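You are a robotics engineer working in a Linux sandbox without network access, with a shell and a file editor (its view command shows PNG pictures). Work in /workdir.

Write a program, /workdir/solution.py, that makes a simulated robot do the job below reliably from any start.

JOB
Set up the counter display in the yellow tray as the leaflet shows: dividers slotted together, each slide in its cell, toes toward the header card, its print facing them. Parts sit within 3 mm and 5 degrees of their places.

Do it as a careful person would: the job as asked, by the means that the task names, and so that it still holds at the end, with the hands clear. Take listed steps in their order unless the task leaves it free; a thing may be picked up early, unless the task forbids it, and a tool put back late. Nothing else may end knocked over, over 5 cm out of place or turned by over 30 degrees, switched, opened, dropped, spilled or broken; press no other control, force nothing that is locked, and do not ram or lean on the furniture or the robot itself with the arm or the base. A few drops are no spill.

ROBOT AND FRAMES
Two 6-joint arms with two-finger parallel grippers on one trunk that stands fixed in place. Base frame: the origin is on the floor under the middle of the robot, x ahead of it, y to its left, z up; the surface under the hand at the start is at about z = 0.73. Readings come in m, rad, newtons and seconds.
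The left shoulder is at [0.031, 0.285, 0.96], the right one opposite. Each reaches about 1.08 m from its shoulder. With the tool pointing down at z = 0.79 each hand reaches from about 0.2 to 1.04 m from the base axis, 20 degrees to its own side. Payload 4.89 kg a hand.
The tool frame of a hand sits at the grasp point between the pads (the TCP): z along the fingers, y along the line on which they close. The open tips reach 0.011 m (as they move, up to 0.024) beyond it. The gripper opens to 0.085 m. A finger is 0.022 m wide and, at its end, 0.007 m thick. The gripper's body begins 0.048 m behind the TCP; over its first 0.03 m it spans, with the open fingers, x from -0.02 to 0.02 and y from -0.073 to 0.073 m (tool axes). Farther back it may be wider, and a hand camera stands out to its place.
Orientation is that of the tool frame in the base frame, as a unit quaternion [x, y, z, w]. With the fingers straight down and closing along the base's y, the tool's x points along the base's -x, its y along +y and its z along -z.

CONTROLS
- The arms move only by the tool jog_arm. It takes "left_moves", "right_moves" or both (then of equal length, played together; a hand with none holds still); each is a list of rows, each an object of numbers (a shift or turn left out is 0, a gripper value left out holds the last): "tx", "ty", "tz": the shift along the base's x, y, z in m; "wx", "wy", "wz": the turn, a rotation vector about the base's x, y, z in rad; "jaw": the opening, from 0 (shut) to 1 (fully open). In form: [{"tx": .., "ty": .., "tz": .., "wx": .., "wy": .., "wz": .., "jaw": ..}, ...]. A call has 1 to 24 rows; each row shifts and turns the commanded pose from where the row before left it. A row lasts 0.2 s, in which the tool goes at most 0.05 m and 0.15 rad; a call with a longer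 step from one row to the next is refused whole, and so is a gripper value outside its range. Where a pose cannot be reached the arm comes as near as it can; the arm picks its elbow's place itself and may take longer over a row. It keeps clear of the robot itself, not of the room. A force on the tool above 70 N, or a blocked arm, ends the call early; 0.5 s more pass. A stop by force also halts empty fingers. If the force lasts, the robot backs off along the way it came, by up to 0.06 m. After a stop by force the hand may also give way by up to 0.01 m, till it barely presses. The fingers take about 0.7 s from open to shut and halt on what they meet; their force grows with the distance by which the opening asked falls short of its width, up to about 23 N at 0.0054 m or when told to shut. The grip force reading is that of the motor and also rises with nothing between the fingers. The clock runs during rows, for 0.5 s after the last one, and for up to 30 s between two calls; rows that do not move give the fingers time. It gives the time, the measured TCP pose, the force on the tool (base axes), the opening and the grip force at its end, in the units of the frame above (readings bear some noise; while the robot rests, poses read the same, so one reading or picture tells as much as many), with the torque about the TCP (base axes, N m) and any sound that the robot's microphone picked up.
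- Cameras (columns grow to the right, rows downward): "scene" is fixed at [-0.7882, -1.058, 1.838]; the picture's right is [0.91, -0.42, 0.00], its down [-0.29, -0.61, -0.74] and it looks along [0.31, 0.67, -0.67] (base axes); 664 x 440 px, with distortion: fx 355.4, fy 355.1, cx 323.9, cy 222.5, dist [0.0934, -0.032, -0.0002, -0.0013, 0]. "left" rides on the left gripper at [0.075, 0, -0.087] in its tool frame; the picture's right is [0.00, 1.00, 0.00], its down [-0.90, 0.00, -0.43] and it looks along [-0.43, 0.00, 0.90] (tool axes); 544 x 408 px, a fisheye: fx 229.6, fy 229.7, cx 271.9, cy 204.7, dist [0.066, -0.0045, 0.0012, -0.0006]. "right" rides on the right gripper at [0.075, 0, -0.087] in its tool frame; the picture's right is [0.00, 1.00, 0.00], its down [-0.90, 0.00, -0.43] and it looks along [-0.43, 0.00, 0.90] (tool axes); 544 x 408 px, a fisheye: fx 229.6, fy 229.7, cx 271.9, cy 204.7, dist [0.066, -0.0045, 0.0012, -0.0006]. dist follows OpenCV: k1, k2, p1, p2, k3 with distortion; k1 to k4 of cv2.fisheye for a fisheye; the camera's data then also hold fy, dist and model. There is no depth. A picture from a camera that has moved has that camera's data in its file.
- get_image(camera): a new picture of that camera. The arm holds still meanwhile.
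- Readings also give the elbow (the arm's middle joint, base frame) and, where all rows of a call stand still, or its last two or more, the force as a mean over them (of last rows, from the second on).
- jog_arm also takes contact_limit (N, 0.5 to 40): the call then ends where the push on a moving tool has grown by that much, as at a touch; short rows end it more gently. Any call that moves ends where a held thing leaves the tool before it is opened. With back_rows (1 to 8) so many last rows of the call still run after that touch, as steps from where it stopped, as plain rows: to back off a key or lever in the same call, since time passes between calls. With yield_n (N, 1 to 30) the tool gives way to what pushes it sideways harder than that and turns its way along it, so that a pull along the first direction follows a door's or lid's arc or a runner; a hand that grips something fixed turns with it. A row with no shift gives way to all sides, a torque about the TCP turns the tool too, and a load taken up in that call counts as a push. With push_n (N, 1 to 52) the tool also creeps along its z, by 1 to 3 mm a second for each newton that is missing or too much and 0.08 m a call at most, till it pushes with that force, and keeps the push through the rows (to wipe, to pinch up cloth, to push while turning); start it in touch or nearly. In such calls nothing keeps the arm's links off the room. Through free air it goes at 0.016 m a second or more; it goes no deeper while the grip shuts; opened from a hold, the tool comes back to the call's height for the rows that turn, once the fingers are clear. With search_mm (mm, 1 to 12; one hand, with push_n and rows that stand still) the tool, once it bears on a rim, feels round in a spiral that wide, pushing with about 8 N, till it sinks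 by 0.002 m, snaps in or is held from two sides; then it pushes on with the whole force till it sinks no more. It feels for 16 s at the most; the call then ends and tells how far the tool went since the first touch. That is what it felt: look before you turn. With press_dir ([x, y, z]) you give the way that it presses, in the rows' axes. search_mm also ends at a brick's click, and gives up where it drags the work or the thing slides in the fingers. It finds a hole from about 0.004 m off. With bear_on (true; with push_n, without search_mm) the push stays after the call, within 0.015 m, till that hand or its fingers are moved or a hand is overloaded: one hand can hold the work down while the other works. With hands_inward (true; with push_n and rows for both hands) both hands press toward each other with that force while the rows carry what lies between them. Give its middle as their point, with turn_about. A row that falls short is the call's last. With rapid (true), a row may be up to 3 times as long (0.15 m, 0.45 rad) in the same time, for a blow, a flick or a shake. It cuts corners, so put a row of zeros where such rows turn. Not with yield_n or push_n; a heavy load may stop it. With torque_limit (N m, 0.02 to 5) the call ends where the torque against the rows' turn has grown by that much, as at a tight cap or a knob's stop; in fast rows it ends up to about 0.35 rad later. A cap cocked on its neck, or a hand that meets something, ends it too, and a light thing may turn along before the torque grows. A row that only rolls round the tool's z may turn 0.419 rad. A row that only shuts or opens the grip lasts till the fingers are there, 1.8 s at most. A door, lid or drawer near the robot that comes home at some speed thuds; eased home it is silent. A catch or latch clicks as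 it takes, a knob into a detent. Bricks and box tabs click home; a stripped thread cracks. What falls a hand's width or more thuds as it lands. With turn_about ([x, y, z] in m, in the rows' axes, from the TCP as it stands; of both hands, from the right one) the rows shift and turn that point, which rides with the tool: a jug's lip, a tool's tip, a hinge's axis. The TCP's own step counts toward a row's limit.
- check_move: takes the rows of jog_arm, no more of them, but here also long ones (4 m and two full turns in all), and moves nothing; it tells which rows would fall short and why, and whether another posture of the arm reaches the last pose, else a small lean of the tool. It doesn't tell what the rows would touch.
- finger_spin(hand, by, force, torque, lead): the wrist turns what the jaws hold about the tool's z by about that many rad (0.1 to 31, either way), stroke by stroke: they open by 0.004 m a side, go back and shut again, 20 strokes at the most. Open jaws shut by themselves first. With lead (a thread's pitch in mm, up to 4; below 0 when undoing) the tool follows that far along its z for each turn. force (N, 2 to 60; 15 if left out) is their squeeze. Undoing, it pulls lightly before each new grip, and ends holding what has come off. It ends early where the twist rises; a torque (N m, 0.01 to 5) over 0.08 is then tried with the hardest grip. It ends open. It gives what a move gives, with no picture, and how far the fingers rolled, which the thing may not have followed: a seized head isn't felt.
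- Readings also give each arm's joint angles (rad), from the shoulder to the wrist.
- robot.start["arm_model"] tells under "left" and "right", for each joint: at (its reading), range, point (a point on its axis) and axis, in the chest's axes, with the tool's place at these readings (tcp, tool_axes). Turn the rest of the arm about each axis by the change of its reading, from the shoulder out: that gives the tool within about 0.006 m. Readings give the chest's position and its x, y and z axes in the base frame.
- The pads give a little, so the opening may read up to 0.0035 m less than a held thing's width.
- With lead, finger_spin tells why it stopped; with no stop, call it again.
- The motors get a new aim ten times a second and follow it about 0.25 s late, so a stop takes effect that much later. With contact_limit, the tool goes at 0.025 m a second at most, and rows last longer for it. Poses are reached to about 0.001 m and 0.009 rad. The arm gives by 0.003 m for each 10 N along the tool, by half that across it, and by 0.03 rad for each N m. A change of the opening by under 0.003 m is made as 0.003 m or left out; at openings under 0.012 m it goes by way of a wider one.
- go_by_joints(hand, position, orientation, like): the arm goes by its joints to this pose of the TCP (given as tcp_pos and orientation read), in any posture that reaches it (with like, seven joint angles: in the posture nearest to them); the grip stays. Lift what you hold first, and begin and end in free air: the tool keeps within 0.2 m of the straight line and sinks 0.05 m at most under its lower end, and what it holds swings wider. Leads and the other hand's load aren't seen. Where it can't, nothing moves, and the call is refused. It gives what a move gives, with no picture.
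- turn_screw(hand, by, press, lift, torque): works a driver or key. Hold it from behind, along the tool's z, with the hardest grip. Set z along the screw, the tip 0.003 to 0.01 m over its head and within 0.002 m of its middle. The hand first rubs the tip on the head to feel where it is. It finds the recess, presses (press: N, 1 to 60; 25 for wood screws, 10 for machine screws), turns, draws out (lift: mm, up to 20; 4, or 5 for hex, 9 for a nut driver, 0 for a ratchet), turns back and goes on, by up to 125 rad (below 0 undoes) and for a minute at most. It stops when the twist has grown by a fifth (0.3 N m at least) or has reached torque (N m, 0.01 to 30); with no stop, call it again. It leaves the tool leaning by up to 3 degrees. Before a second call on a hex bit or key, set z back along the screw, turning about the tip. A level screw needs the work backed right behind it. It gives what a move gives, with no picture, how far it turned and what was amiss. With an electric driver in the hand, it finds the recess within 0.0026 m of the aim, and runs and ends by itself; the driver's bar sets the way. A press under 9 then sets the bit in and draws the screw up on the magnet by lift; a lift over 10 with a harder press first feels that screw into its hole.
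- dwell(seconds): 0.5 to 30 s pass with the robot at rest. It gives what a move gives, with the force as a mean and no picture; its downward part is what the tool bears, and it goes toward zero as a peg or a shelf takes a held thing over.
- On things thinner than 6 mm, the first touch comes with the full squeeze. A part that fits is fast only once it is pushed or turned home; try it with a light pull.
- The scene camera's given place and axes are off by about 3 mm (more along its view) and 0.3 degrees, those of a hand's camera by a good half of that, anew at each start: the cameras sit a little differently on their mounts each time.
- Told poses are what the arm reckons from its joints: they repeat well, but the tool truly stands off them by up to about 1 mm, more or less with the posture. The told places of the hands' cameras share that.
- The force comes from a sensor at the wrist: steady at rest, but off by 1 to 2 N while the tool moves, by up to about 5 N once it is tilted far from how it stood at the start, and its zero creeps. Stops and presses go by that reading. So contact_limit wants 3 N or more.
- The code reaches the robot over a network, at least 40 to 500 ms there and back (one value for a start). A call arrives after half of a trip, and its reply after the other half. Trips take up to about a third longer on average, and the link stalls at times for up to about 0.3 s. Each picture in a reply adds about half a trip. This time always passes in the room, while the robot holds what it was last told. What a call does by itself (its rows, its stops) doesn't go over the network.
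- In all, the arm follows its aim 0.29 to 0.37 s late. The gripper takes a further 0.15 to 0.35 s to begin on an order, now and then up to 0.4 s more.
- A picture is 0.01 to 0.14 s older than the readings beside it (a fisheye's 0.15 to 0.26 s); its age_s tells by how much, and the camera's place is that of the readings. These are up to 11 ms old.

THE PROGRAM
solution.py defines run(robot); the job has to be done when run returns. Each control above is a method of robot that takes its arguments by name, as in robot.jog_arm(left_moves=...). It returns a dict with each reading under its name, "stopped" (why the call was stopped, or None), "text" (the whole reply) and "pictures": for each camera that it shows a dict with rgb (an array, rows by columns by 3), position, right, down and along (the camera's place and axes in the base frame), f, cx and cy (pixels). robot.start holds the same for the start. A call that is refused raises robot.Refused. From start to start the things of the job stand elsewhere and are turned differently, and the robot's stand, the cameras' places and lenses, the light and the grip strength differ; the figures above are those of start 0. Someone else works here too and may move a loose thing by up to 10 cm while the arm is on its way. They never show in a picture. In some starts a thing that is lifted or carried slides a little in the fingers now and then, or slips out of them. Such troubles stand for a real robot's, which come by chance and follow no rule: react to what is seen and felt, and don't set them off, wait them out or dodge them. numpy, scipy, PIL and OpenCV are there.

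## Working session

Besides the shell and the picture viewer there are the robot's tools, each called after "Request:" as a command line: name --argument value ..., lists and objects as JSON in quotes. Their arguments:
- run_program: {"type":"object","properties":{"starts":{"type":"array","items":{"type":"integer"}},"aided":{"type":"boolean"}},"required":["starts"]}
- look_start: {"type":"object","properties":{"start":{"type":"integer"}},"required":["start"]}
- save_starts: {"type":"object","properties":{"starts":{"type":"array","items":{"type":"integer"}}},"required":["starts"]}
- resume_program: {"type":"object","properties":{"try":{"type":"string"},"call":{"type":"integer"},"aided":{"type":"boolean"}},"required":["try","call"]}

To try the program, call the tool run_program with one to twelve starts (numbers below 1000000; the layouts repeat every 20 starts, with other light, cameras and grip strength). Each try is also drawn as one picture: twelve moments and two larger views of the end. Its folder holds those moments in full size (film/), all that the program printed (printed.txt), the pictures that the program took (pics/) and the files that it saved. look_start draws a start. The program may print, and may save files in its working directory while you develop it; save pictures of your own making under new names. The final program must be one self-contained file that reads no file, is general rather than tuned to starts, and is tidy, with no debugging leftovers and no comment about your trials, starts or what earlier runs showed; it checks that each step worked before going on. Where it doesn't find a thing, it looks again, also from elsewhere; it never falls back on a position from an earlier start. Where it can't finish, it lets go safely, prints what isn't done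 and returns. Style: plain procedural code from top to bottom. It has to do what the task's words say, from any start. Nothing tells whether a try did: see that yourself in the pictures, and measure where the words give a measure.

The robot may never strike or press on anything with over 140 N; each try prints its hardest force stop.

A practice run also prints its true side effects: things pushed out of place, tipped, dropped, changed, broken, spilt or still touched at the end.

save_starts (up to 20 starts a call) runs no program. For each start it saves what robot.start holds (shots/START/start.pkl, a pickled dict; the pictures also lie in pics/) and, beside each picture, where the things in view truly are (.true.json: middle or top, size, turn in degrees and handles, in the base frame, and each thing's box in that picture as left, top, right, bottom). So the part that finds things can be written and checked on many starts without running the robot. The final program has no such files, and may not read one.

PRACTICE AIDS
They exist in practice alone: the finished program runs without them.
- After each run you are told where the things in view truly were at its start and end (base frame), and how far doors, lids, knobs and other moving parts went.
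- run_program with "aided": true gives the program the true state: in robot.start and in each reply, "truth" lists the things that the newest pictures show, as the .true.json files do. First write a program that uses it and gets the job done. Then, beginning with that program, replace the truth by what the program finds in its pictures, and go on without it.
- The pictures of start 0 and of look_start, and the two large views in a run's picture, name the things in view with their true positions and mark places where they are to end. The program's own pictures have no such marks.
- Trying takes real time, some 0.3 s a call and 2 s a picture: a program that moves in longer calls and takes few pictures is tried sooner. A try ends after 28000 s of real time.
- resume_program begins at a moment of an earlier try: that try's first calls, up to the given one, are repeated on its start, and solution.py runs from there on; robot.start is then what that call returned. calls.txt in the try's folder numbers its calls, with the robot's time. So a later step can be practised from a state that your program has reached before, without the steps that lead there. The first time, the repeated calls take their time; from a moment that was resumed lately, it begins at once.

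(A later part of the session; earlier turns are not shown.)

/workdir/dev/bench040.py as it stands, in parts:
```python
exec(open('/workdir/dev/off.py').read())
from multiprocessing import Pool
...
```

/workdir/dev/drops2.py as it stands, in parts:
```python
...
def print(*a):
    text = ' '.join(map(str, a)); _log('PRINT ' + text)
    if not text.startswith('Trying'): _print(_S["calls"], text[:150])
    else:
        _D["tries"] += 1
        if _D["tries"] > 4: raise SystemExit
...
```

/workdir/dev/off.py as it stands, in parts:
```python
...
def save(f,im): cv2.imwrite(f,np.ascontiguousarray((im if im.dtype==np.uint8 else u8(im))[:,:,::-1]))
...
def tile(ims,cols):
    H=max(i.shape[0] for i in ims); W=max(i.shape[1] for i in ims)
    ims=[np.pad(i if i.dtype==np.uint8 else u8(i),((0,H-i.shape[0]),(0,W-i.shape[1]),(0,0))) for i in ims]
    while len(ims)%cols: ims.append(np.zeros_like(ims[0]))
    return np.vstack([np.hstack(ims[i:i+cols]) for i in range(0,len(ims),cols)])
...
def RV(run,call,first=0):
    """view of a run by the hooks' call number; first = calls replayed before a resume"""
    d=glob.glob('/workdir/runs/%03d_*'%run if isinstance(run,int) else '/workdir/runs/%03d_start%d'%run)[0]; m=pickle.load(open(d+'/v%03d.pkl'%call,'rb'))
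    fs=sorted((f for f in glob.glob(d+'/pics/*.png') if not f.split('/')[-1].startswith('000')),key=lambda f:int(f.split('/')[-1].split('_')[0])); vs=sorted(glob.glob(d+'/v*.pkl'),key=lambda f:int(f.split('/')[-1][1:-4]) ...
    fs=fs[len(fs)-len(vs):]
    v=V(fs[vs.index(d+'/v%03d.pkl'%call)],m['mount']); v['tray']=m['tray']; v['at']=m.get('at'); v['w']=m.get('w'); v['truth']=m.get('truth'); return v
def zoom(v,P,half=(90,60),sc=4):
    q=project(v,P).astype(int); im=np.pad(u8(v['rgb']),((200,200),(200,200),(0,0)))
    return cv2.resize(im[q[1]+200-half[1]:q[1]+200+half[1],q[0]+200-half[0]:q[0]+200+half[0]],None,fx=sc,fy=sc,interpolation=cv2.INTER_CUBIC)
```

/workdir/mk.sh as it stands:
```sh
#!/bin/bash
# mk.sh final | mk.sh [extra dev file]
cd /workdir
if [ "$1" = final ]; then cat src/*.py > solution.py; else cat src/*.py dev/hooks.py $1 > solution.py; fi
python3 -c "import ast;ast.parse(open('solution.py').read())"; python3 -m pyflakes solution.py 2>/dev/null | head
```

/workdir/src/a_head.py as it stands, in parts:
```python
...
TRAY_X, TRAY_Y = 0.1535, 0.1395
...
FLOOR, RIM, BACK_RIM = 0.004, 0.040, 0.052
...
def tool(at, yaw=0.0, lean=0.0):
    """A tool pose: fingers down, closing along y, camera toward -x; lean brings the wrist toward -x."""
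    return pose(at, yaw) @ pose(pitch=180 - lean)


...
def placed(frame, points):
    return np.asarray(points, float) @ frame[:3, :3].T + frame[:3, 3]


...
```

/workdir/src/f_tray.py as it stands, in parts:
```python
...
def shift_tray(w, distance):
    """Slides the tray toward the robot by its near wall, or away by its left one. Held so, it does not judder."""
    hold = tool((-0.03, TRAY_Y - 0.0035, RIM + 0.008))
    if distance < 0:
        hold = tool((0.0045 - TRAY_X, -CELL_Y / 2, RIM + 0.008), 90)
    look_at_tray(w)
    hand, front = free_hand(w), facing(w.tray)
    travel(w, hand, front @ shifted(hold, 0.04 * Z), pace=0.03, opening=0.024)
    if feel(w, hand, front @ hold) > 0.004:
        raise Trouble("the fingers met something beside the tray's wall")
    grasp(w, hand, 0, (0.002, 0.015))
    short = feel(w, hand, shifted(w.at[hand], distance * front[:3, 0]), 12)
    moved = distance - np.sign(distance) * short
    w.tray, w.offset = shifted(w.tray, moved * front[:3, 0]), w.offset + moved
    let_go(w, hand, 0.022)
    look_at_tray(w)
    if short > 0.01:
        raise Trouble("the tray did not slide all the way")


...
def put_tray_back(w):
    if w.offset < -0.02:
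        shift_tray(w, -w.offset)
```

View /tmp/sheet.png

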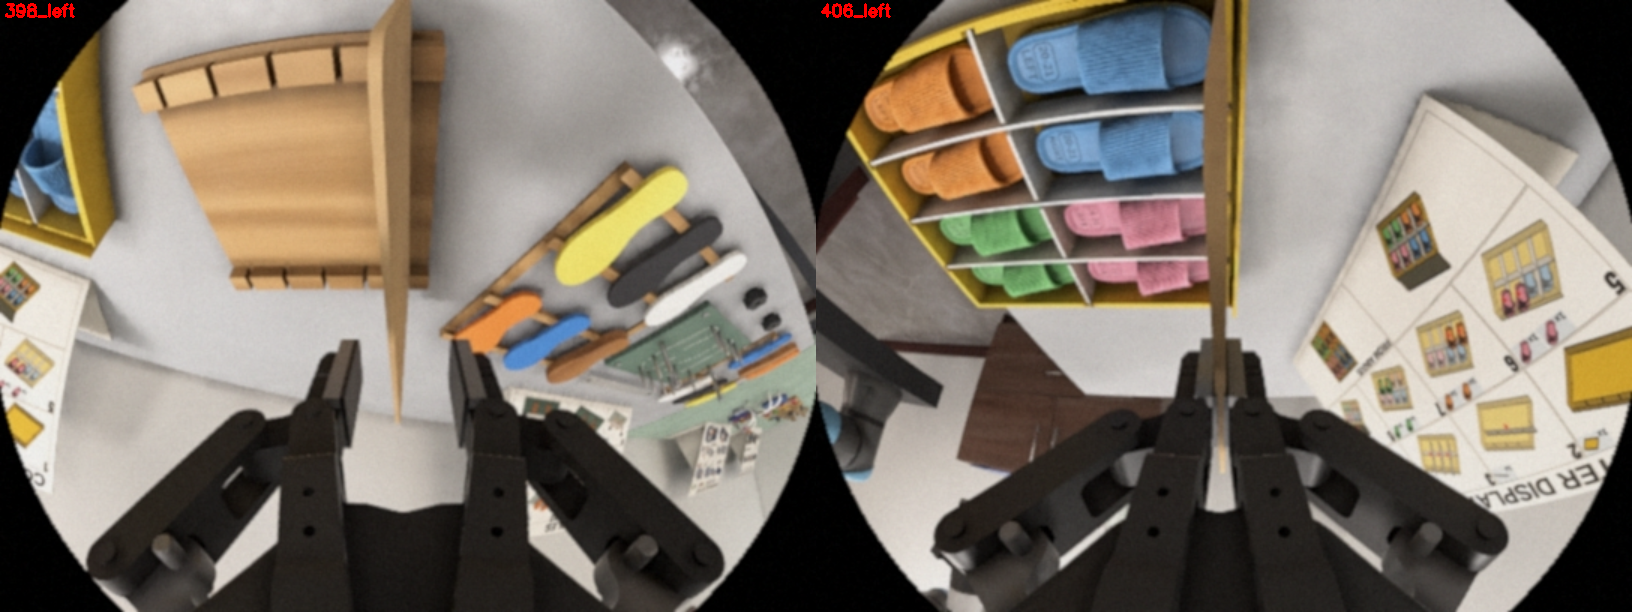

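```bash
cd /workdir && python3 - <<'E'
def sub(f,a,b,n=1):
    s=open('src/'+f).read(); assert s.count(a)==n,(f,a,s.count(a)); open('src/'+f,'w').write(s.replace(a,b))
sub('f_tray.py','''    """Slides the tray toward the robot by its near wall, or away by its left one. Held so, it does not judder."""
    hold = tool((-0.03, TRAY_Y - 0.0035, RIM + 0.008))
''','''    """Slides the tray toward the robot by its near wall, or away by its left one, beside a slide's heel.
    Held so, it does not judder."""
    hold = tool((0.03 * np.sign(w.tray[0, 0]), TRAY_Y - 0.0035, RIM + 0.008))
''')
sub('f_tray.py','w.offset < -0.02:','w.offset < -0.035:')
E
./mk.sh; cp -r src bak/src_c12b
```

```text
(no output)
```

Request:
run_program --starts '[612,613,614,615,616,617,618,619,622,627,628,630]'

```text
start 612: the program ran to its end; ended at 703 s after 317 calls; force stops 0; side effects: none; picture: runs/042_start612/film.png
truly, at the start (base frame, m): display tray middle [0.74, 0.089, 0.756], turned -92.0 degrees; three-slot divider middle [0.756, 0.371, 0.755], turned 6.0 degrees; one-slot divider middle [0.752, 0.408, 0.755], turned 6.0 degrees; one-slot divider middle [0.76, 0.333, 0.755], turned 6.0 degrees; one-slot divider middle [0.764, 0.295, 0.755], turned 6.0 degrees; header card middle [0.749, 0.443, 0.805], turned 6.0 degrees; blue slide middle [0.759, -0.197, 0.752], turned -90.0 degrees; blue slide middle [0.587, -0.284, 0.752], turned -94.0 degrees; pink slide middle [0.792, -0.363, 0.752], turned -87.0 degrees; pink slide middle [0.589, -0.103, 0.752], turned -92.0 degrees; orange slide middle [0.633, -0.395, 0.752], turned -92.0 degrees; orange slide middle [0.782, -0.117, 0.752], turned -92.0 degrees; green slide middle [0.576, -0.198, 0.752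], turned -96.0 degrees; green slide middle [0.831, -0.282, 0.752], turned 97.0 degrees; card stand middle [0.756, 0.371, 0.741], turned -84.0 degrees
truly, at the end (base frame, m): display tray middle [0.717, 0.089, 0.756], turned -92.0 degrees; three-slot divider middle [0.715, 0.088, 0.751], turned -92.0 degrees; one-slot divider middle [0.716, 0.155, 0.751], turned -2.0 degrees; one-slot divider middle [0.714, 0.089, 0.751], turned -2.0 degrees; one-slot divider middle [0.712, 0.021, 0.751], turned -2.0 degrees; header card middle [0.865, 0.084, 0.801], turned -92.0 degrees; blue slide middle [0.792, 0.187, 0.756], turned -92.0 degrees; blue slide middle [0.79, 0.121, 0.756], turned -93.0 degrees; pink slide middle [0.788, 0.053, 0.756], turned -92.0 degrees; pink slide middle [0.786, -0.013, 0.756], turned -92.0 degrees; orange slide middle [0.646, 0.192, 0.756], turned -92.0 degrees; orange slide middle [0.644, 0.125, 0.756], turned -92.0 degrees; green slide middle [0.642, 0.058, 0.756], turned -92.0 degrees; green slide middle [0.639, -0.008, 0.756], turned -92.0 degrees; yellow sole layer middle [0.605, 0.644, 0.745], turned -90.0 degrees; black sole layer middle [0.605, 0.732, 0.745], turned -90.0 degrees
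317 END real 1148 s, sim 703 s, calls 317, looks 78

start 613: the program ran to its end; ended at 964 s after 442 calls; force stops 0; side effects: none; picture: runs/042_start613/film.png
truly, at the start (base frame, m): display tray middle [0.833, 0.092, 0.756], turned 89.0 degrees; three-slot divider middle [0.822, 0.356, 0.755], turned 4.0 degrees; one-slot divider middle [0.82, 0.394, 0.755], turned 4.0 degrees; one-slot divider middle [0.824, 0.318, 0.755], turned 4.0 degrees; one-slot divider middle [0.827, 0.28, 0.755], turned 4.0 degrees; header card middle [0.817, 0.429, 0.805], turned 4.0 degrees; blue slide middle [0.894, -0.189, 0.752], turned -91.0 degrees; blue slide middle [0.685, -0.278, 0.752], turned -93.0 degrees; pink slide middle [0.89, -0.364, 0.752], turned -96.0 degrees; pink slide middle [0.689, -0.103, 0.752], turned -84.0 degrees; orange slide middle [0.707, -0.38, 0.752], turned -59.0 degrees; orange slide middle [0.863, -0.115, 0.752], turned -94.0 degrees; green slide middle [0.684, -0.187, 0.752], turned -98.0 degrees; green slide middle [0.838, -0.273, 0.752], turned -94.0 degrees; card stand middle [0.822, 0.356, 0.741], turned -86.0 degrees
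truly, at the end (base frame, m): display tray middle [0.827, 0.096, 0.756], turned 89.0 degrees; three-slot divider middle [0.83, 0.096, 0.751], turned -91.0 degrees; one-slot divider middle [0.829, 0.029, 0.751], turned -1.0 degrees; one-slot divider middle [0.83, 0.096, 0.751], turned -1.0 degrees; one-slot divider middle [0.831, 0.163, 0.751], turned -1.0 degrees; header card middle [0.679, 0.098, 0.801], turned 89.0 degrees; blue slide middle [0.755, -0.003, 0.756], turned 89.0 degrees; blue slide middle [0.756, 0.064, 0.756], turned 90.0 degrees; pink slide middle [0.758, 0.131, 0.756], turned 89.0 degrees; pink slide middle [0.759, 0.198, 0.756], turned 89.0 degrees; orange slide middle [0.9, -0.006, 0.756], turned 89.0 degrees; orange slide middle [0.902, 0.062, 0.756], turned 89.0 degrees; green slide middle [0.902, 0.127, 0.756], turned 90.0 degrees; green slide middle [0.904, 0.196, 0.756], turned 89.0 degrees; yellow sole layer middle [0.705, 0.644, 0.745], turned -90.0 degrees
148 Trying again: the blue slide is not where it was.
339 Trying again: the right hand did not get to its place (stopped in row 16 (right hand): the held thing left the tool; the commanded pose is now the measured one).
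442 END real 1540 s, sim 964 s, calls 442, looks 97

start 614: the program ran to its end; ended at 725 s after 332 calls; force stops 0; side effects: none; picture: runs/042_start614/film.png
truly, at the start (base frame, m): display tray middle [0.687, 0.132, 0.756], turned -88.0 degrees; three-slot divider middle [0.683, 0.425, 0.755], turned 3.0 degrees; one-slot divider middle [0.681, 0.463, 0.755], turned 3.0 degrees; one-slot divider middle [0.685, 0.387, 0.755], turned 3.0 degrees; one-slot divider middle [0.687, 0.349, 0.755], turned 3.0 degrees; header card middle [0.679, 0.498, 0.805], turned 3.0 degrees; blue slide middle [0.776, -0.145, 0.752], turned -93.0 degrees; blue slide middle [0.615, -0.236, 0.752], turned 93.0 degrees; pink slide middle [0.775, -0.323, 0.752], turned -73.0 degrees; pink slide middle [0.6, -0.058, 0.752], turned -88.0 degrees; orange slide middle [0.599, -0.334, 0.752], turned -96.0 degrees; orange slide middle [0.765, -0.064, 0.752], turned -88.0 degrees; green slide middle [0.588, -0.134, 0.752], turned -93.0 degrees; green slide middle [0.772, -0.223, 0.752], turned -86.0 degrees; card stand middle [0.683, 0.425, 0.741], turned -87.0 degrees; leaflet middle [1.014, -0.084, 0.863], turned -106.0 degrees
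truly, at the end (base frame, m): display tray middle [0.681, 0.131, 0.756], turned -89.0 degrees; three-slot divider middle [0.679, 0.131, 0.751], turned -89.0 degrees; one-slot divider middle [0.677, 0.198, 0.751], turned 1.0 degrees; one-slot divider middle [0.679, 0.131, 0.751], turned 1.0 degrees; one-slot divider middle [0.68, 0.064, 0.751], turned 1.0 degrees; header card middle [0.829, 0.134, 0.801], turned -89.0 degrees; blue slide middle [0.75, 0.233, 0.756], turned -89.0 degrees; blue slide middle [0.751, 0.167, 0.756], turned -89.0 degrees; pink slide middle [0.753, 0.099, 0.756], turned -90.0 degrees; pink slide middle [0.754, 0.032, 0.756], turned -89.0 degrees; orange slide middle [0.604, 0.23, 0.756], turned -89.0 degrees; orange slide middle [0.605, 0.163, 0.756], turned -90.0 degrees; green slide middle [0.606, 0.095, 0.756], turned -90.0 degrees; green slide middle [0.608, 0.029, 0.756], turned -90.0 degrees; card stand middle [0.683, 0.425, 0.741], turned -87.0 degrees; yellow sole layer middle [0.605, 0.694, 0.745], turned -90.0 degrees
147 Trying again: the blue slide is not where it was.
332 END real 1127 s, sim 724 s, calls 332, looks 82

start 615: the program ran to its end; ended at 702 s after 317 calls; force stops 0; side effects: none; picture: runs/042_start615/film.png
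truly, at the start (base frame, m): display tray middle [0.669, -0.058, 0.756], turned -86.0 degrees; three-slot divider middle [0.754, 0.234, 0.755], turned 16.0 degrees; one-slot divider middle [0.743, 0.271, 0.755], turned 16.0 degrees; one-slot divider middle [0.764, 0.198, 0.755], turned 16.0 degrees; one-slot divider middle [0.775, 0.161, 0.755], turned 16.0 degrees; header card middle [0.734, 0.304, 0.805], turned 16.0 degrees; blue slide middle [0.798, -0.367, 0.752], turned -87.0 degrees; blue slide middle [0.605, -0.431, 0.752], turned -93.0 degrees; pink slide middle [0.878, -0.554, 0.752], turned 79.0 degrees; pink slide middle [0.6, -0.258, 0.752], turned -88.0 degrees; orange slide middle [0.57, -0.534, 0.752], turned -93.0 degrees; orange slide middle [0.797, -0.26, 0.752], turned -88.0 degrees; green slide middle [0.636, -0.354, 0.752], turned -90.0 degrees; green slide middle [0.787, -0.461, 0.752], turned -84.0 degrees; card stand middle [0.754, 0.234, 0.741], turned -74.0 degrees; leaflet middle [1.035, -0.224, 0.863], turned -97.0 degrees
truly, at the end (base frame, m): display tray middle [0.67, -0.059, 0.756], turned -86.0 degrees; three-slot divider middle [0.668, -0.059, 0.751], turned -86.0 degrees; one-slot divider middle [0.664, 0.008, 0.751], turned 4.0 degrees; one-slot divider middle [0.668, -0.059, 0.751], turned 3.0 degrees; one-slot divider middle [0.672, -0.125, 0.751], turned 4.0 degrees; header card middle [0.819, -0.05, 0.801], turned -86.0 degrees; blue slide middle [0.735, 0.047, 0.756], turned -86.0 degrees; blue slide middle [0.739, -0.021, 0.756], turned -86.0 degrees; pink slide middle [0.743, -0.087, 0.756], turned -87.0 degrees; pink slide middle [0.748, -0.154, 0.756], turned -86.0 degrees; orange slide middle [0.59, 0.037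, 0.756], turned -86.0 degrees; orange slide middle [0.593, -0.029, 0.756], turned -87.0 degrees; green slide middle [0.599, -0.098, 0.756], turned -86.0 degrees; green slide middle [0.602, -0.163, 0.756], turned -87.0 degrees; yellow sole layer middle [0.605, 0.494, 0.745], turned -90.0 degrees; black sole layer middle [0.605, 0.582, 0.745], turned -90.0 degrees
317 END real 1146 s, sim 702 s, calls 317, looks 78

start 616: the program ran to its end; ended at 857 s after 383 calls; force stops 0; side effects: none; picture: runs/042_start616/film.png
truly, at the start (base frame, m): display tray middle [0.758, 0.082, 0.756], turned -92.0 degrees; three-slot divider middle [0.725, 0.372, 0.755], turned 15.0 degrees; one-slot divider middle [0.715, 0.409, 0.755], turned 15.0 degrees; one-slot divider middle [0.735, 0.336, 0.755], turned 15.0 degrees; one-slot divider middle [0.745, 0.299, 0.755], turned 15.0 degrees; header card middle [0.706, 0.443, 0.805], turned 15.0 degrees; blue slide middle [0.913, -0.189, 0.752], turned -84.0 degrees; blue slide middle [0.651, -0.272, 0.752], turned -75.0 degrees; pink slide middle [0.806, -0.361, 0.752], turned -89.0 degrees; pink slide middle [0.65, -0.108, 0.752], turned -88.0 degrees; orange slide middle [0.625, -0.374, 0.752], turned -102.0 degrees; orange slide middle [0.827, -0.106, 0.752], turned -89.0 degrees; green slide middle [0.631, -0.181, 0.752], turned 89.0 degrees; green slide middle [0.813, -0.282, 0.752], turned -82.0 degrees; card stand middle [0.725, 0.372, 0.741], turned -75.0 degrees; yellow sole layer middle [0.655, 0.644, 0.745], turned -90.0 degrees
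truly, at the end (base frame, m): display tray middle [0.758, 0.082, 0.756], turned -93.0 degrees; three-slot divider middle [0.756, 0.082, 0.751], turned -93.0 degrees; one-slot divider middle [0.759, 0.149, 0.751], turned -3.0 degrees; one-slot divider middle [0.755, 0.082, 0.751], turned -3.0 degrees; one-slot divider middle [0.752, 0.015, 0.751], turned -3.0 degrees; header card middle [0.906, 0.073, 0.801], turned -93.0 degrees; blue slide middle [0.834, 0.178, 0.756], turned -93.0 degrees; blue slide middle [0.831, 0.111, 0.756], turned -93.0 degrees; pink slide middle [0.827, 0.044, 0.756], turned -93.0 degrees; pink slide middle [0.823, -0.022, 0.756], turned -93.0 degrees; orange slide middle [0.689, 0.186, 0.756], turned -92.0 degrees; orange slide middle [0.686, 0.119, 0.756], turned -93.0 degrees; green slide middle [0.681, 0.053, 0.756], turned -94.0 degrees; green slide middle [0.677, -0.015, 0.756], turned -93.0 degrees; yellow sole layer middle [0.655, 0.644, 0.745], turned -90.0 degrees; card stand middle [0.724, 0.375, 0.741], turned -75.0 degrees
40 Trying again: the left hand did not get to its place (stopped in row 6 (left hand): the held thing left the tool; the commanded pose is now the measured one).
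238 Trying again: the right hand did not get to its place (stopped in row 5 (right hand): the held thing left the tool; the commanded pose is now the measured one).
383 END real 1371 s, sim 857 s, calls 383, looks 95

start 617: the program ran to its end; ended at 772 s after 334 calls; force stops 0; side effects: none; picture: runs/042_start617/film.png
truly, at the start (base frame, m): display tray middle [0.84, 0.006, 0.756], turned -89.0 degrees; three-slot divider middle [0.77, 0.31, 0.755], turned -17.0 degrees; one-slot divider middle [0.781, 0.347, 0.755], turned -17.0 degrees; one-slot divider middle [0.758, 0.274, 0.755], turned -17.0 degrees; one-slot divider middle [0.747, 0.238, 0.755], turned -17.0 degrees; header card middle [0.792, 0.38, 0.805], turned -17.0 degrees; blue slide middle [0.92, -0.295, 0.752], turned -92.0 degrees; blue slide middle [0.717, -0.379, 0.752], turned -93.0 degrees; pink slide middle [0.966, -0.481, 0.752], turned -91.0 degrees; pink slide middle [0.701, -0.203, 0.752], turned -92.0 degrees; orange slide middle [0.72, -0.464, 0.752], turned -91.0 degrees; orange slide middle [0.934, -0.217, 0.752], turned -87.0 degrees; green slide middle [0.7, -0.296, 0.752], turned -95.0 degrees; green slide middle [0.892, -0.375, 0.752], turned -91.0 degrees; card stand middle [0.77, 0.31, 0.741], turned -107.0 degrees
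truly, at the end (base frame, m): display tray middle [0.842, 0.007, 0.756], turned -89.0 degrees; three-slot divider middle [0.84, 0.007, 0.751], turned -89.0 degrees; one-slot divider middle [0.839, 0.074, 0.751], turned 0.0 degrees; one-slot divider middle [0.839, 0.007, 0.751], turned 1.0 degrees; one-slot divider middle [0.84, -0.06, 0.751], turned 0.0 degrees; header card middle [0.991, 0.008, 0.801], turned -90.0 degrees; blue slide middle [0.913, 0.109, 0.756], turned -89.0 degrees; blue slide middle [0.913, 0.043, 0.756], turned -91.0 degrees; pink slide middle [0.914, -0.026, 0.756], turned -89.0 degrees; pink slide middle [0.915, -0.093, 0.756], turned -90.0 degrees; orange slide middle [0.767, 0.108, 0.756], turned -90.0 degrees; orange slide middle [0.767, 0.041, 0.756], turned -91.0 degrees; green slide middle [0.768, -0.028, 0.756], turned -90.0 degrees; green slide middle [0.768, -0.093, 0.756], turned -90.0 degrees; yellow sole layer middle [0.705, 0.544, 0.745], turned -90.0 degrees; black sole layer middle [0.705, 0.632, 0.745], turned -90.0 degrees
334 END real 1192 s, sim 772 s, calls 334, looks 81

start 618: the program ran to its end; ended at 704 s after 326 calls; force stops 0; side effects: none; picture: runs/042_start618/film.png
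truly, at the start (base frame, m): display tray middle [0.691, 0.041, 0.756], turned -86.0 degrees; three-slot divider middle [0.729, 0.364, 0.755], turned 10.0 degrees; one-slot divider middle [0.723, 0.401, 0.755], turned 10.0 degrees; one-slot divider middle [0.736, 0.326, 0.755], turned 10.0 degrees; one-slot divider middle [0.743, 0.289, 0.755], turned 10.0 degrees; header card middle [0.716, 0.435, 0.805], turned 10.0 degrees; blue slide middle [0.784, -0.243, 0.752], turned -91.0 degrees; blue slide middle [0.58, -0.327, 0.752], turned -94.0 degrees; pink slide middle [0.814, -0.453, 0.752], turned 101.0 degrees; pink slide middle [0.614, -0.157, 0.752], turned -86.0 degrees; orange slide middle [0.579, -0.427, 0.752], turned 108.0 degrees; orange slide middle [0.772, -0.171, 0.752], turned -92.0 degrees; green slide middle [0.605, -0.241, 0.752], turned -90.0 degrees; green slide middle [0.872, -0.365, 0.752], turned 85.0 degrees; card stand middle [0.729, 0.364, 0.741], turned -80.0 degrees
truly, at the end (base frame, m): display tray middle [0.689, 0.042, 0.756], turned -86.0 degrees; three-slot divider middle [0.687, 0.042, 0.751], turned -86.0 degrees; one-slot divider middle [0.683, 0.109, 0.751], turned 3.0 degrees; one-slot divider middle [0.687, 0.042, 0.751], turned 4.0 degrees; one-slot divider middle [0.691, -0.025, 0.751], turned 4.0 degrees; header card middle [0.836, 0.052, 0.801], turned -86.0 degrees; blue slide middle [0.754, 0.148, 0.756], turned -87.0 degrees; blue slide middle [0.759, 0.082, 0.756], turned -87.0 degrees; pink slide middle [0.763, 0.012, 0.756], turned -86.0 degrees; pink slide middle [0.767, -0.053, 0.756], turned -86.0 degrees; orange slide middle [0.608, 0.138, 0.756], turned -87.0 degrees; orange slide middle [0.613, 0.071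, 0.756], turned -86.0 degrees; green slide middle [0.617, 0.006, 0.756], turned -88.0 degrees; green slide middle [0.621, -0.062, 0.756], turned -87.0 degrees; yellow sole layer middle [0.605, 0.594, 0.745], turned -90.0 degrees; black sole layer middle [0.605, 0.682, 0.745], turned -90.0 degrees
7 Trying again: the tray was not found.
326 END real 1128 s, sim 704 s, calls 326, looks 79

start 619: the program ran to its end; ended at 966 s after 362 calls; force stops 0; side effects: none; picture: runs/042_start619/film.png
truly, at the start (base frame, m): display tray middle [0.781, 0.083, 0.756], turned -89.0 degrees; three-slot divider middle [0.859, 0.372, 0.755], turned 9.0 degrees; one-slot divider middle [0.853, 0.41, 0.755], turned 9.0 degrees; one-slot divider middle [0.865, 0.335, 0.755], turned 9.0 degrees; one-slot divider middle [0.871, 0.297, 0.755], turned 9.0 degrees; header card middle [0.847, 0.444, 0.805], turned 9.0 degrees; blue slide middle [0.877, -0.201, 0.752], turned -95.0 degrees; blue slide middle [0.691, -0.278, 0.752], turned -86.0 degrees; pink slide middle [0.885, -0.36, 0.752], turned -90.0 degrees; pink slide middle [0.716, -0.118, 0.752], turned -92.0 degrees; orange slide middle [0.689, -0.375, 0.752], turned -105.0 degrees; orange slide middle [0.901, -0.12, 0.752], turned -93.0 degrees; green slide middle [0.694, -0.195, 0.752], turned -92.0 degrees; green slide middle [0.897, -0.282, 0.752], turned -83.0 degrees
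truly, at the end (base frame, m): display tray middle [0.779, 0.085, 0.756], turned -90.0 degrees; three-slot divider middle [0.777, 0.085, 0.751], turned -90.0 degrees; one-slot divider middle [0.777, 0.152, 0.751], turned 0.0 degrees; one-slot divider middle [0.776, 0.085, 0.751], turned 0.0 degrees; one-slot divider middle [0.776, 0.018, 0.751], turned 0.0 degrees; header card middle [0.927, 0.084, 0.801], turned -90.0 degrees; blue slide middle [0.851, 0.186, 0.756], turned -91.0 degrees; blue slide middle [0.85, 0.119, 0.756], turned -91.0 degrees; pink slide middle [0.85, 0.049, 0.756], turned -91.0 degrees; pink slide middle [0.85, -0.015, 0.756], turned -91.0 degrees; orange slide middle [0.706, 0.186, 0.756], turned -90.0 degrees; orange slide middle [0.705, 0.119, 0.756], turned -91.0 degrees; green slide middle [0.705, 0.052, 0.756], turned -90.0 degrees; green slide middle [0.704, -0.015, 0.756], turned -90.0 degrees; yellow sole layer middle [0.705, 0.644, 0.745], turned -90.0 degrees
185 Trying again: the right hand did not get to its place (stopped in row 6 (right hand): the held thing left the tool; the commanded pose is now the measured one).
362 END real 1374 s, sim 966 s, calls 362, looks 89

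start 622: the program ran to its end; ended at 884 s after 377 calls; force stops 0; side effects: none; picture: runs/042_start622/film.png
truly, at the start (base frame, m): display tray middle [0.775, -0.012, 0.756], turned -91.0 degrees; three-slot divider middle [0.796, 0.304, 0.755], turned 27.0 degrees; one-slot divider middle [0.779, 0.337, 0.755], turned 27.0 degrees; one-slot divider middle [0.814, 0.27, 0.755], turned 27.0 degrees; one-slot divider middle [0.831, 0.236, 0.755], turned 27.0 degrees; header card middle [0.763, 0.368, 0.805], turned 27.0 degrees; blue slide middle [0.86, -0.285, 0.752], turned -88.0 degrees; blue slide middle [0.675, -0.372, 0.752], turned -84.0 degrees; pink slide middle [0.867, -0.465, 0.752], turned -97.0 degrees; pink slide middle [0.707, -0.202, 0.752], turned -88.0 degrees; orange slide middle [0.702, -0.476, 0.752], turned -103.0 degrees; orange slide middle [0.912, -0.207, 0.752], turned -90.0 degrees; green slide middle [0.69, -0.286, 0.752], turned -95.0 degrees; green slide middle [0.903, -0.376, 0.752], turned -80.0 degrees; card stand middle [0.796, 0.304, 0.741], turned -63.0 degrees; yellow sole layer middle [0.705, 0.544, 0.745], turned -90.0 degrees
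truly, at the end (base frame, m): display tray middle [0.751, -0.01, 0.756], turned -92.0 degrees; three-slot divider middle [0.749, -0.01, 0.751], turned -92.0 degrees; one-slot divider middle [0.751, 0.057, 0.751], turned -2.0 degrees; one-slot divider middle [0.748, -0.01, 0.751], turned -2.0 degrees; one-slot divider middle [0.747, -0.077, 0.751], turned -2.0 degrees; header card middle [0.899, -0.016, 0.801], turned -92.0 degrees; blue slide middle [0.826, 0.088, 0.756], turned -93.0 degrees; blue slide middle [0.824, 0.022, 0.756], turned -94.0 degrees; pink slide middle [0.822, -0.046, 0.756], turned -92.0 degrees; pink slide middle [0.819, -0.112, 0.756], turned -93.0 degrees; orange slide middle [0.681, 0.092, 0.756], turned -92.0 degrees; orange slide middle [0.677, 0.027, 0.756], turned -93.0 degrees; green slide middle [0.675, -0.041, 0.756], turned -91.0 degrees; green slide middle [0.673, -0.108, 0.756], turned -94.0 degrees; yellow sole layer middle [0.705, 0.544, 0.745], turned -90.0 degrees; black sole layer middle [0.705, 0.632, 0.745], turned -90.0 degrees
377 END real 1341 s, sim 884 s, calls 377, looks 88

start 627: the program ran to its end; ended at 769 s after 336 calls; force stops 0; side effects: none; picture: runs/042_start627/film.png
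truly, at the start (base frame, m): display tray middle [0.705, 0.001, 0.756], turned -82.0 degrees; three-slot divider middle [0.695, 0.291, 0.755], turned 8.0 degrees; one-slot divider middle [0.69, 0.329, 0.755], turned 8.0 degrees; one-slot divider middle [0.701, 0.254, 0.755], turned 8.0 degrees; one-slot divider middle [0.706, 0.216, 0.755], turned 8.0 degrees; header card middle [0.686, 0.364, 0.805], turned 8.0 degrees; blue slide middle [0.79, -0.298, 0.752], turned -89.0 degrees; blue slide middle [0.617, -0.377, 0.752], turned -89.0 degrees; pink slide middle [0.794, -0.468, 0.752], turned 80.0 degrees; pink slide middle [0.597, -0.202, 0.752], turned -88.0 degrees; orange slide middle [0.602, -0.472, 0.752], turned -95.0 degrees; orange slide middle [0.755, -0.209, 0.752], turned -94.0 degrees; green slide middle [0.592, -0.286, 0.752], turned -95.0 degrees; green slide middle [0.801, -0.371, 0.752], turned -91.0 degrees; card stand middle [0.695, 0.291, 0.741], turned -82.0 degrees
truly, at the end (base frame, m): display tray middle [0.704, 0.004, 0.756], turned -83.0 degrees; three-slot divider middle [0.702, 0.004, 0.751], turned -83.0 degrees; one-slot divider middle [0.695, 0.071, 0.751], turned 7.0 degrees; one-slot divider middle [0.702, 0.004, 0.751], turned 7.0 degrees; one-slot divider middle [0.71, -0.063, 0.751], turned 7.0 degrees; header card middle [0.852, 0.021, 0.801], turned -84.0 degrees; blue slide middle [0.763, 0.112, 0.756], turned -85.0 degrees; blue slide middle [0.771, 0.047, 0.756], turned -84.0 degrees; pink slide middle [0.781, -0.02, 0.756], turned -83.0 degrees; pink slide middle [0.788, -0.087, 0.756], turned -84.0 degrees; orange slide middle [0.619, 0.097, 0.756], turned -83.0 degrees; orange slide middle [0.627, 0.03, 0.756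], turned -85.0 degrees; green slide middle [0.635, -0.036, 0.756], turned -83.0 degrees; green slide middle [0.642, -0.103, 0.756], turned -86.0 degrees; yellow sole layer middle [0.605, 0.544, 0.745], turned -90.0 degrees; black sole layer middle [0.605, 0.632, 0.745], turned -90.0 degrees
336 END real 1172 s, sim 769 s, calls 336, looks 80

start 628: the program ran to its end; ended at 990 s after 426 calls; force stops 0; side effects: none; picture: runs/042_start628/film.png
truly, at the start (base frame, m): display tray middle [0.74, -0.013, 0.756], turned -92.0 degrees; three-slot divider middle [0.863, 0.279, 0.755], turned -15.0 degrees; one-slot divider middle [0.873, 0.316, 0.755], turned -15.0 degrees; one-slot divider middle [0.853, 0.243, 0.755], turned -15.0 degrees; one-slot divider middle [0.843, 0.206, 0.755], turned -15.0 degrees; header card middle [0.882, 0.35, 0.805], turned -15.0 degrees; blue slide middle [0.817, -0.289, 0.752], turned -86.0 degrees; blue slide middle [0.624, -0.373, 0.752], turned -91.0 degrees; pink slide middle [0.941, -0.466, 0.752], turned -85.0 degrees; pink slide middle [0.637, -0.216, 0.752], turned -89.0 degrees; orange slide middle [0.691, -0.49, 0.752], turned 120.0 degrees; orange slide middle [0.794, -0.202, 0.752], turned -89.0 degrees; green slide middle [0.648, -0.291, 0.752], turned -91.0 degrees; green slide middle [0.804, -0.366, 0.752], turned -94.0 degrees; card stand middle [0.863, 0.279, 0.741], turned -105.0 degrees; yellow sole layer middle [0.655, 0.544, 0.745], turned -90.0 degrees
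truly, at the end (base frame, m): display tray middle [0.742, -0.01, 0.756], turned -92.0 degrees; three-slot divider middle [0.74, -0.01, 0.751], turned -92.0 degrees; one-slot divider middle [0.742, 0.057, 0.751], turned -2.0 degrees; one-slot divider middle [0.74, -0.01, 0.751], turned -2.0 degrees; one-slot divider middle [0.738, -0.077, 0.751], turned -2.0 degrees; header card middle [0.891, -0.015, 0.801], turned -92.0 degrees; blue slide middle [0.817, 0.09, 0.756], turned -92.0 degrees; blue slide middle [0.815, 0.022, 0.756], turned -92.0 degrees; pink slide middle [0.813, -0.046, 0.756], turned -93.0 degrees; pink slide middle [0.811, -0.112, 0.756], turned -92.0 degrees; orange slide middle [0.671, 0.092, 0.756], turned -91.0 degrees; orange slide middle [0.669, 0.026, 0.756], turned -92.0 degrees; green slide middle [0.667, -0.041, 0.756], turned -94.0 degrees; green slide middle [0.665, -0.107, 0.756], turned -93.0 degrees; yellow sole layer middle [0.655, 0.544, 0.745], turned -90.0 degrees; black sole layer middle [0.655, 0.632, 0.745], turned -90.0 degrees
207 Trying again: the right hand did not get to its place (stopped in row 9 (right hand): the held thing left the tool; the commanded pose is now the measured one).
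311 Trying again: the green slide is not where it was.
351 Trying again: the left hand did not get to its place (stopped in row 6 (left hand): the held thing left the tool; the commanded pose is now the measured one).
426 END real 1520 s, sim 990 s, calls 426, looks 99

start 630: the program ran to its end; ended at 1048 s after 424 calls; force stops 0; side effects: none; picture: runs/042_start630/film.png
truly, at the start (base frame, m): display tray middle [0.727, 0.135, 0.756], turned -89.0 degrees; three-slot divider middle [0.729, 0.417, 0.755], turned -16.0 degrees; one-slot divider middle [0.739, 0.453, 0.755], turned -16.0 degrees; one-slot divider middle [0.718, 0.38, 0.755], turned -16.0 degrees; one-slot divider middle [0.708, 0.344, 0.755], turned -16.0 degrees; header card middle [0.749, 0.487, 0.805], turned -16.0 degrees; blue slide middle [0.832, -0.189, 0.752], turned -94.0 degrees; blue slide middle [0.659, -0.29, 0.752], turned -79.0 degrees; pink slide middle [0.842, -0.404, 0.752], turned 112.0 degrees; pink slide middle [0.649, -0.104, 0.752], turned -101.0 degrees; orange slide middle [0.626, -0.387, 0.752], turned 82.0 degrees; orange slide middle [0.816, -0.096, 0.752], turned -85.0 degrees; green slide middle [0.645, -0.19, 0.752], turned -86.0 degrees; green slide middle [0.839, -0.272, 0.752], turned -95.0 degrees; card stand middle [0.729, 0.417, 0.741], turned -106.0 degrees; yellow sole layer middle [0.655, 0.644, 0.745], turned -90.0 degrees
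truly, at the end (base frame, m): display tray middle [0.679, 0.137, 0.756], turned -88.0 degrees; three-slot divider middle [0.678, 0.138, 0.751], turned -88.0 degrees; one-slot divider middle [0.674, 0.204, 0.751], turned 2.0 degrees; one-slot divider middle [0.677, 0.137, 0.751], turned 3.0 degrees; one-slot divider middle [0.68, 0.071, 0.751], turned 2.0 degrees; header card middle [0.752, 0.495, 0.805], turned -16.0 degrees; blue slide middle [0.746, 0.242, 0.756], turned -88.0 degrees; blue slide middle [0.749, 0.174, 0.756], turned -89.0 degrees; pink slide middle [0.751, 0.106, 0.756], turned -87.0 degrees; pink slide middle [0.755, 0.041, 0.756], turned -89.0 degrees; orange slide middle [0.6, 0.234, 0.756], turned -90.0 degrees; orange slide middle [0.603, 0.169, 0.756], turned -88.0 degrees; green slide middle [0.645, -0.19, 0.752], turned -86.0 degrees; green slide middle [0.617, 0.026, 0.766], turned -66.0 degrees; yellow sole layer middle [0.655, 0.644, 0.745], turned -90.0 degrees; card stand middle [0.73, 0.422, 0.741], turned -106.0 degrees
225 Trying again: the pink slide is not where it was.
295 Trying again: the right hand did not get to its place (stopped in row 8 (right hand): the held thing left the tool; the commanded pose is now the measured one).
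317 Trying again: the slide did not enter its cell.
332 Trying again: the right hand did not get to its place (stopped in row 6 (right hand): the held thing left the tool; the commanded pose is now the measured one).
345 Trying again: the fingers met something above the slide.
358 Trying again: the fingers met something above the slide.
371 Trying again: the fingers met something above the slide.
384 Trying again: the fingers met something above the slide.
397 Trying again: the fingers met something above the slide.
410 Trying again: the fingers met something above the slide.
423 Stopped: the fingers met something above the slide. Not done: the green slides, checking the slides, the header card, putting the tray back, the last check.
424 END real 1505 s, sim 1048 s, calls 424, looks 109
```

```bash
cd /workdir && awk '$1>=288 && $1<=360' runs/042_start630/log.txt | grep -v "travel<park\|find_tray\|travel<find_stray\|LOOK" | cut -c1-200; python3 - <<'E'
exec(open('/workdir/dev/off.py').read())
import re
calls=[int(l.split()[0]) for l in open('runs/042_start630/log.txt') if 'LOOK' in l and 296<=int(l.split()[0])<=346]
print(calls); ims=[]
for c in calls:
    v=RV((42,630),c); P=placed(v['tray'],(-0.075,-0.09,0.02)); im=zoom(v,P,(100,75),2).copy(); cv2.putText(im,str(c),(4,16),0,0.6,(255,0,0),2); ims.append(im)
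save('/tmp/sheet.png',tile(ims,4))
E
```

```text
288  656 travel<find_slide: r [774.2 -449.8 936.3] h-87.7 F[-0.3, 1.4, 0.6] w85.3 g0.0 
289  656 find_slide<take_from_table: green [838.2 -272.5 730.0] y-5.1 p0.0 r0.0 | [644.2 -190.1 730.0] y3.0 p0.0 r0.0
290  660 travel<look_down_on: r [835.0 -303.0 808.8] h-95.4 F[-0.5, 1.3, 0.9] w85.3 g0.1 
291  660 best_of<fit_either_way: fit [837.8 -272.3 730.0] y-4.5 p0.0 r0.0 sh0.95 intray [142.1 -415.3 0.0] y-6.9 p0.0 r0.0
291  660 best_of<fit_either_way: fit [838.1 -272.1 730.0] y177.3 p0.0 r0.0 sh0.28 intray [142.4 -415.0 0.0] y174.9 p0.0 r0.0
291  660 read_foot<read_slide: WORD L0.35 R0.73
292  662 take_slide<take_from_table: r [852.0 -267.5 802.9] h-94.6 F[-0.1, 1.1, 0.6] w66.4 g0.1 
293  664 feel<take_slide: r [852.2 -266.8 770.9] h-94.5 F[-0.5, 1.1, 1.0] w66.4 g0.0 
294  667 grasp<take_slide: r [851.8 -267.0 771.5] h-94.4 F[0.0, 1.5, 4.4] w34.4 g15.0 
295  669 travel<carry_slide: r [777.5 -167.3 835.4] h-92.6 F[0.4, 1.3, 0.7] w30.9 g0.0 STOP stopped in row 8 (right hand): the held thing left the tool; the commanded pose is now the measured one
295  669 MOVE FAILED right [777.5 -167.3 835.4] h-92.6 wanted [621.3 40.4 836.6] h-87.7 slack 0.253 time: 669.2 left_tcp_pos: [0.4497, 0.4499, 0.9997] left_orientation: [0.002, 1.0, 0.002, 0.001] left
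295  669 PRINT Trying again: the right hand did not get to its place (stopped in row 8 (right hand): the held thing left the tool; the commanded pose is now the measured one).
305  699 find_stray<set_slide: STRAY [643.3 -191.0 729.4] y3.1 p1.3 r-2.2
307  712 travel<find_slide: r [775.2 -449.5 937.0] h-87.6 F[-0.2, 1.9, 0.5] w85.3 g0.0 
308  712 find_slide<take_from_table: green [803.9 -228.5 730.0] y-2.9 p0.0 r0.0 | [643.7 -189.7 730.0] y2.8 p0.0 r0.0
309  715 travel<look_down_on: r [802.0 -259.7 810.2] h-92.9 F[-0.9, 1.1, 0.9] w85.3 g0.0 
310  715 best_of<fit_either_way: fit [803.6 -228.6 730.0] y-2.2 p0.0 r0.0 sh0.92 intray [109.7 -370.5 0.0] y-4.6 p0.0 r0.0
310  715 best_of<fit_either_way: fit [804.0 -228.2 730.0] y179.6 p0.0 r0.0 sh0.28 intray [110.2 -370.2 0.0] y177.2 p0.0 r0.0
310  715 read_foot<read_slide: WORD L0.36 R0.71
311  717 take_slide<take_from_table: r [817.2 -222.6 802.3] h-92.2 F[-0.7, 0.8, 0.5] w66.4 g0.1 
312  720 feel<take_slide: r [817.1 -222.9 770.0] h-92.2 F[0.0, 1.0, 0.8] w66.4 g0.0 
313  723 grasp<take_slide: r [817.3 -223.0 770.5] h-92.3 F[0.3, 1.4, 3.6] w34.4 g15.4 
314  727 travel<carry_slide: r [621.2 41.1 835.9] h-87.3 F[-0.2, 0.9, 0.0] w34.0 g12.2 
315  727 see_tray<see_slide: tray [677.6 136.3 730.0] y2.2 p0.0 r0.0 sh1.00
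315  727 see_slide<carry_slide: fit [608.0 37.8 795.3] y2.6 p-0.3 r-0.3 sh0.00 intray [-73.3 -95.7 65.3] y0.4 p-0.3 r-0.3
315  727 see_slide<carry_slide: fit [607.8 42.8 789.5] y2.0 p-0.4 r-9.5 sh0.06 intray [-73.3 -90.8 59.5] y-0.2 p-0.4 r-9.5
316  729 carry_slide<set_slide: r [620.3 39.9 817.1] h-87.8 F[0.0, 1.5, 1.0] w34.0 g12.2 
317  730 feel<lay_slide: r [620.2 39.9 808.3] h-87.9 F[-1.3, -0.1, 2.4] w30.9 g1.6 STOP stopped in row 5 (right hand): the held thing left the tool; the commanded pose is now the measured one
317  730 PRINT Trying again: the slide did not enter its cell.
327  760 find_stray<set_slide: STRAY [611.1 51.5 752.0] y3.9 p-4.0 r49.0
328  766 travel<take_stray: r [624.6 19.4 816.4] h93.8 F[-0.6, 1.2, 0.3] w66.4 g0.1 
329  767 take_slide<take_stray: r [625.3 19.5 808.9] h93.8 F[-0.5, 1.3, 0.4] w66.4 g0.1 
330  770 feel<take_slide: r [625.6 19.5 776.7] h93.8 F[-0.1, 1.5, 1.0] w66.4 g0.2 
331  773 grasp<take_slide: r [625.6 19.4 777.2] h93.8 F[-0.1, 1.3, 1.0] w34.0 g12.4 
332  774 travel<carry_slide: r [625.1 22.5 835.2] h93.8 F[-0.4, 0.9, 0.2] w30.0 g0.0 STOP stopped in row 6 (right hand): the held thing left the tool; the commanded pose is now the measured one
332  774 MOVE FAILED right [625.1 22.5 835.2] h93.8 wanted [621.5 30.7 836.3] h92.4 slack 0.101 time: 774.5 left_tcp_pos: [0.4505, 0.4499, 0.9999] left_orientation: [-0.001, 1.0, 0.0, -0.002] left_con
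332  774 PRINT Trying again: the right hand did not get to its place (stopped in row 6 (right hand): the held thing left the tool; the commanded pose is now the measured one).
342  804 find_stray<set_slide: STRAY [612.4 42.2 751.9] y20.6 p-4.0 r47.5
343  810 travel<take_stray: r [634.3 15.1 816.7] h110.6 F[-0.4, 1.7, 0.8] w65.9 g0.1 
344  811 take_slide<take_stray: r [635.7 15.5 808.7] h110.6 F[-0.6, 1.3, 1.1] w65.9 g0.1 
345  813 feel<take_slide: r [635.9 15.4 792.2] h110.6 F[-0.6, 1.2, 1.7] w66.4 g0.2 STOP stopped in row 7 (right hand): the force on the tool changed by as much as was asked; the commanded pose now l
345  813 PRINT Trying again: the fingers met something above the slide.
355  843 find_stray<set_slide: STRAY [612.4 42.3 752.0] y20.5 p-4.1 r48.4
356  848 travel<take_stray: r [635.5 15.2 816.2] h110.4 F[-0.2, 1.0, 0.8] w65.9 g0.0 
357  850 take_slide<take_stray: r [635.3 15.3 808.3] h110.5 F[-0.7, 1.2, 0.9] w65.9 g0.1 
358  852 feel<take_slide: r [635.6 15.3 792.7] h110.5 F[-0.1, 0.7, 1.5] w66.4 g0.5 STOP stopped in row 7 (right hand): the force on the tool changed by as much as was asked; the commanded pose now l
358  852 PRINT Trying again: the fingers met something above the slide.
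[298, 301, 303, 305, 308, 310, 315, 320, 323, 325, 327, 335, 338, 340, 342]
```

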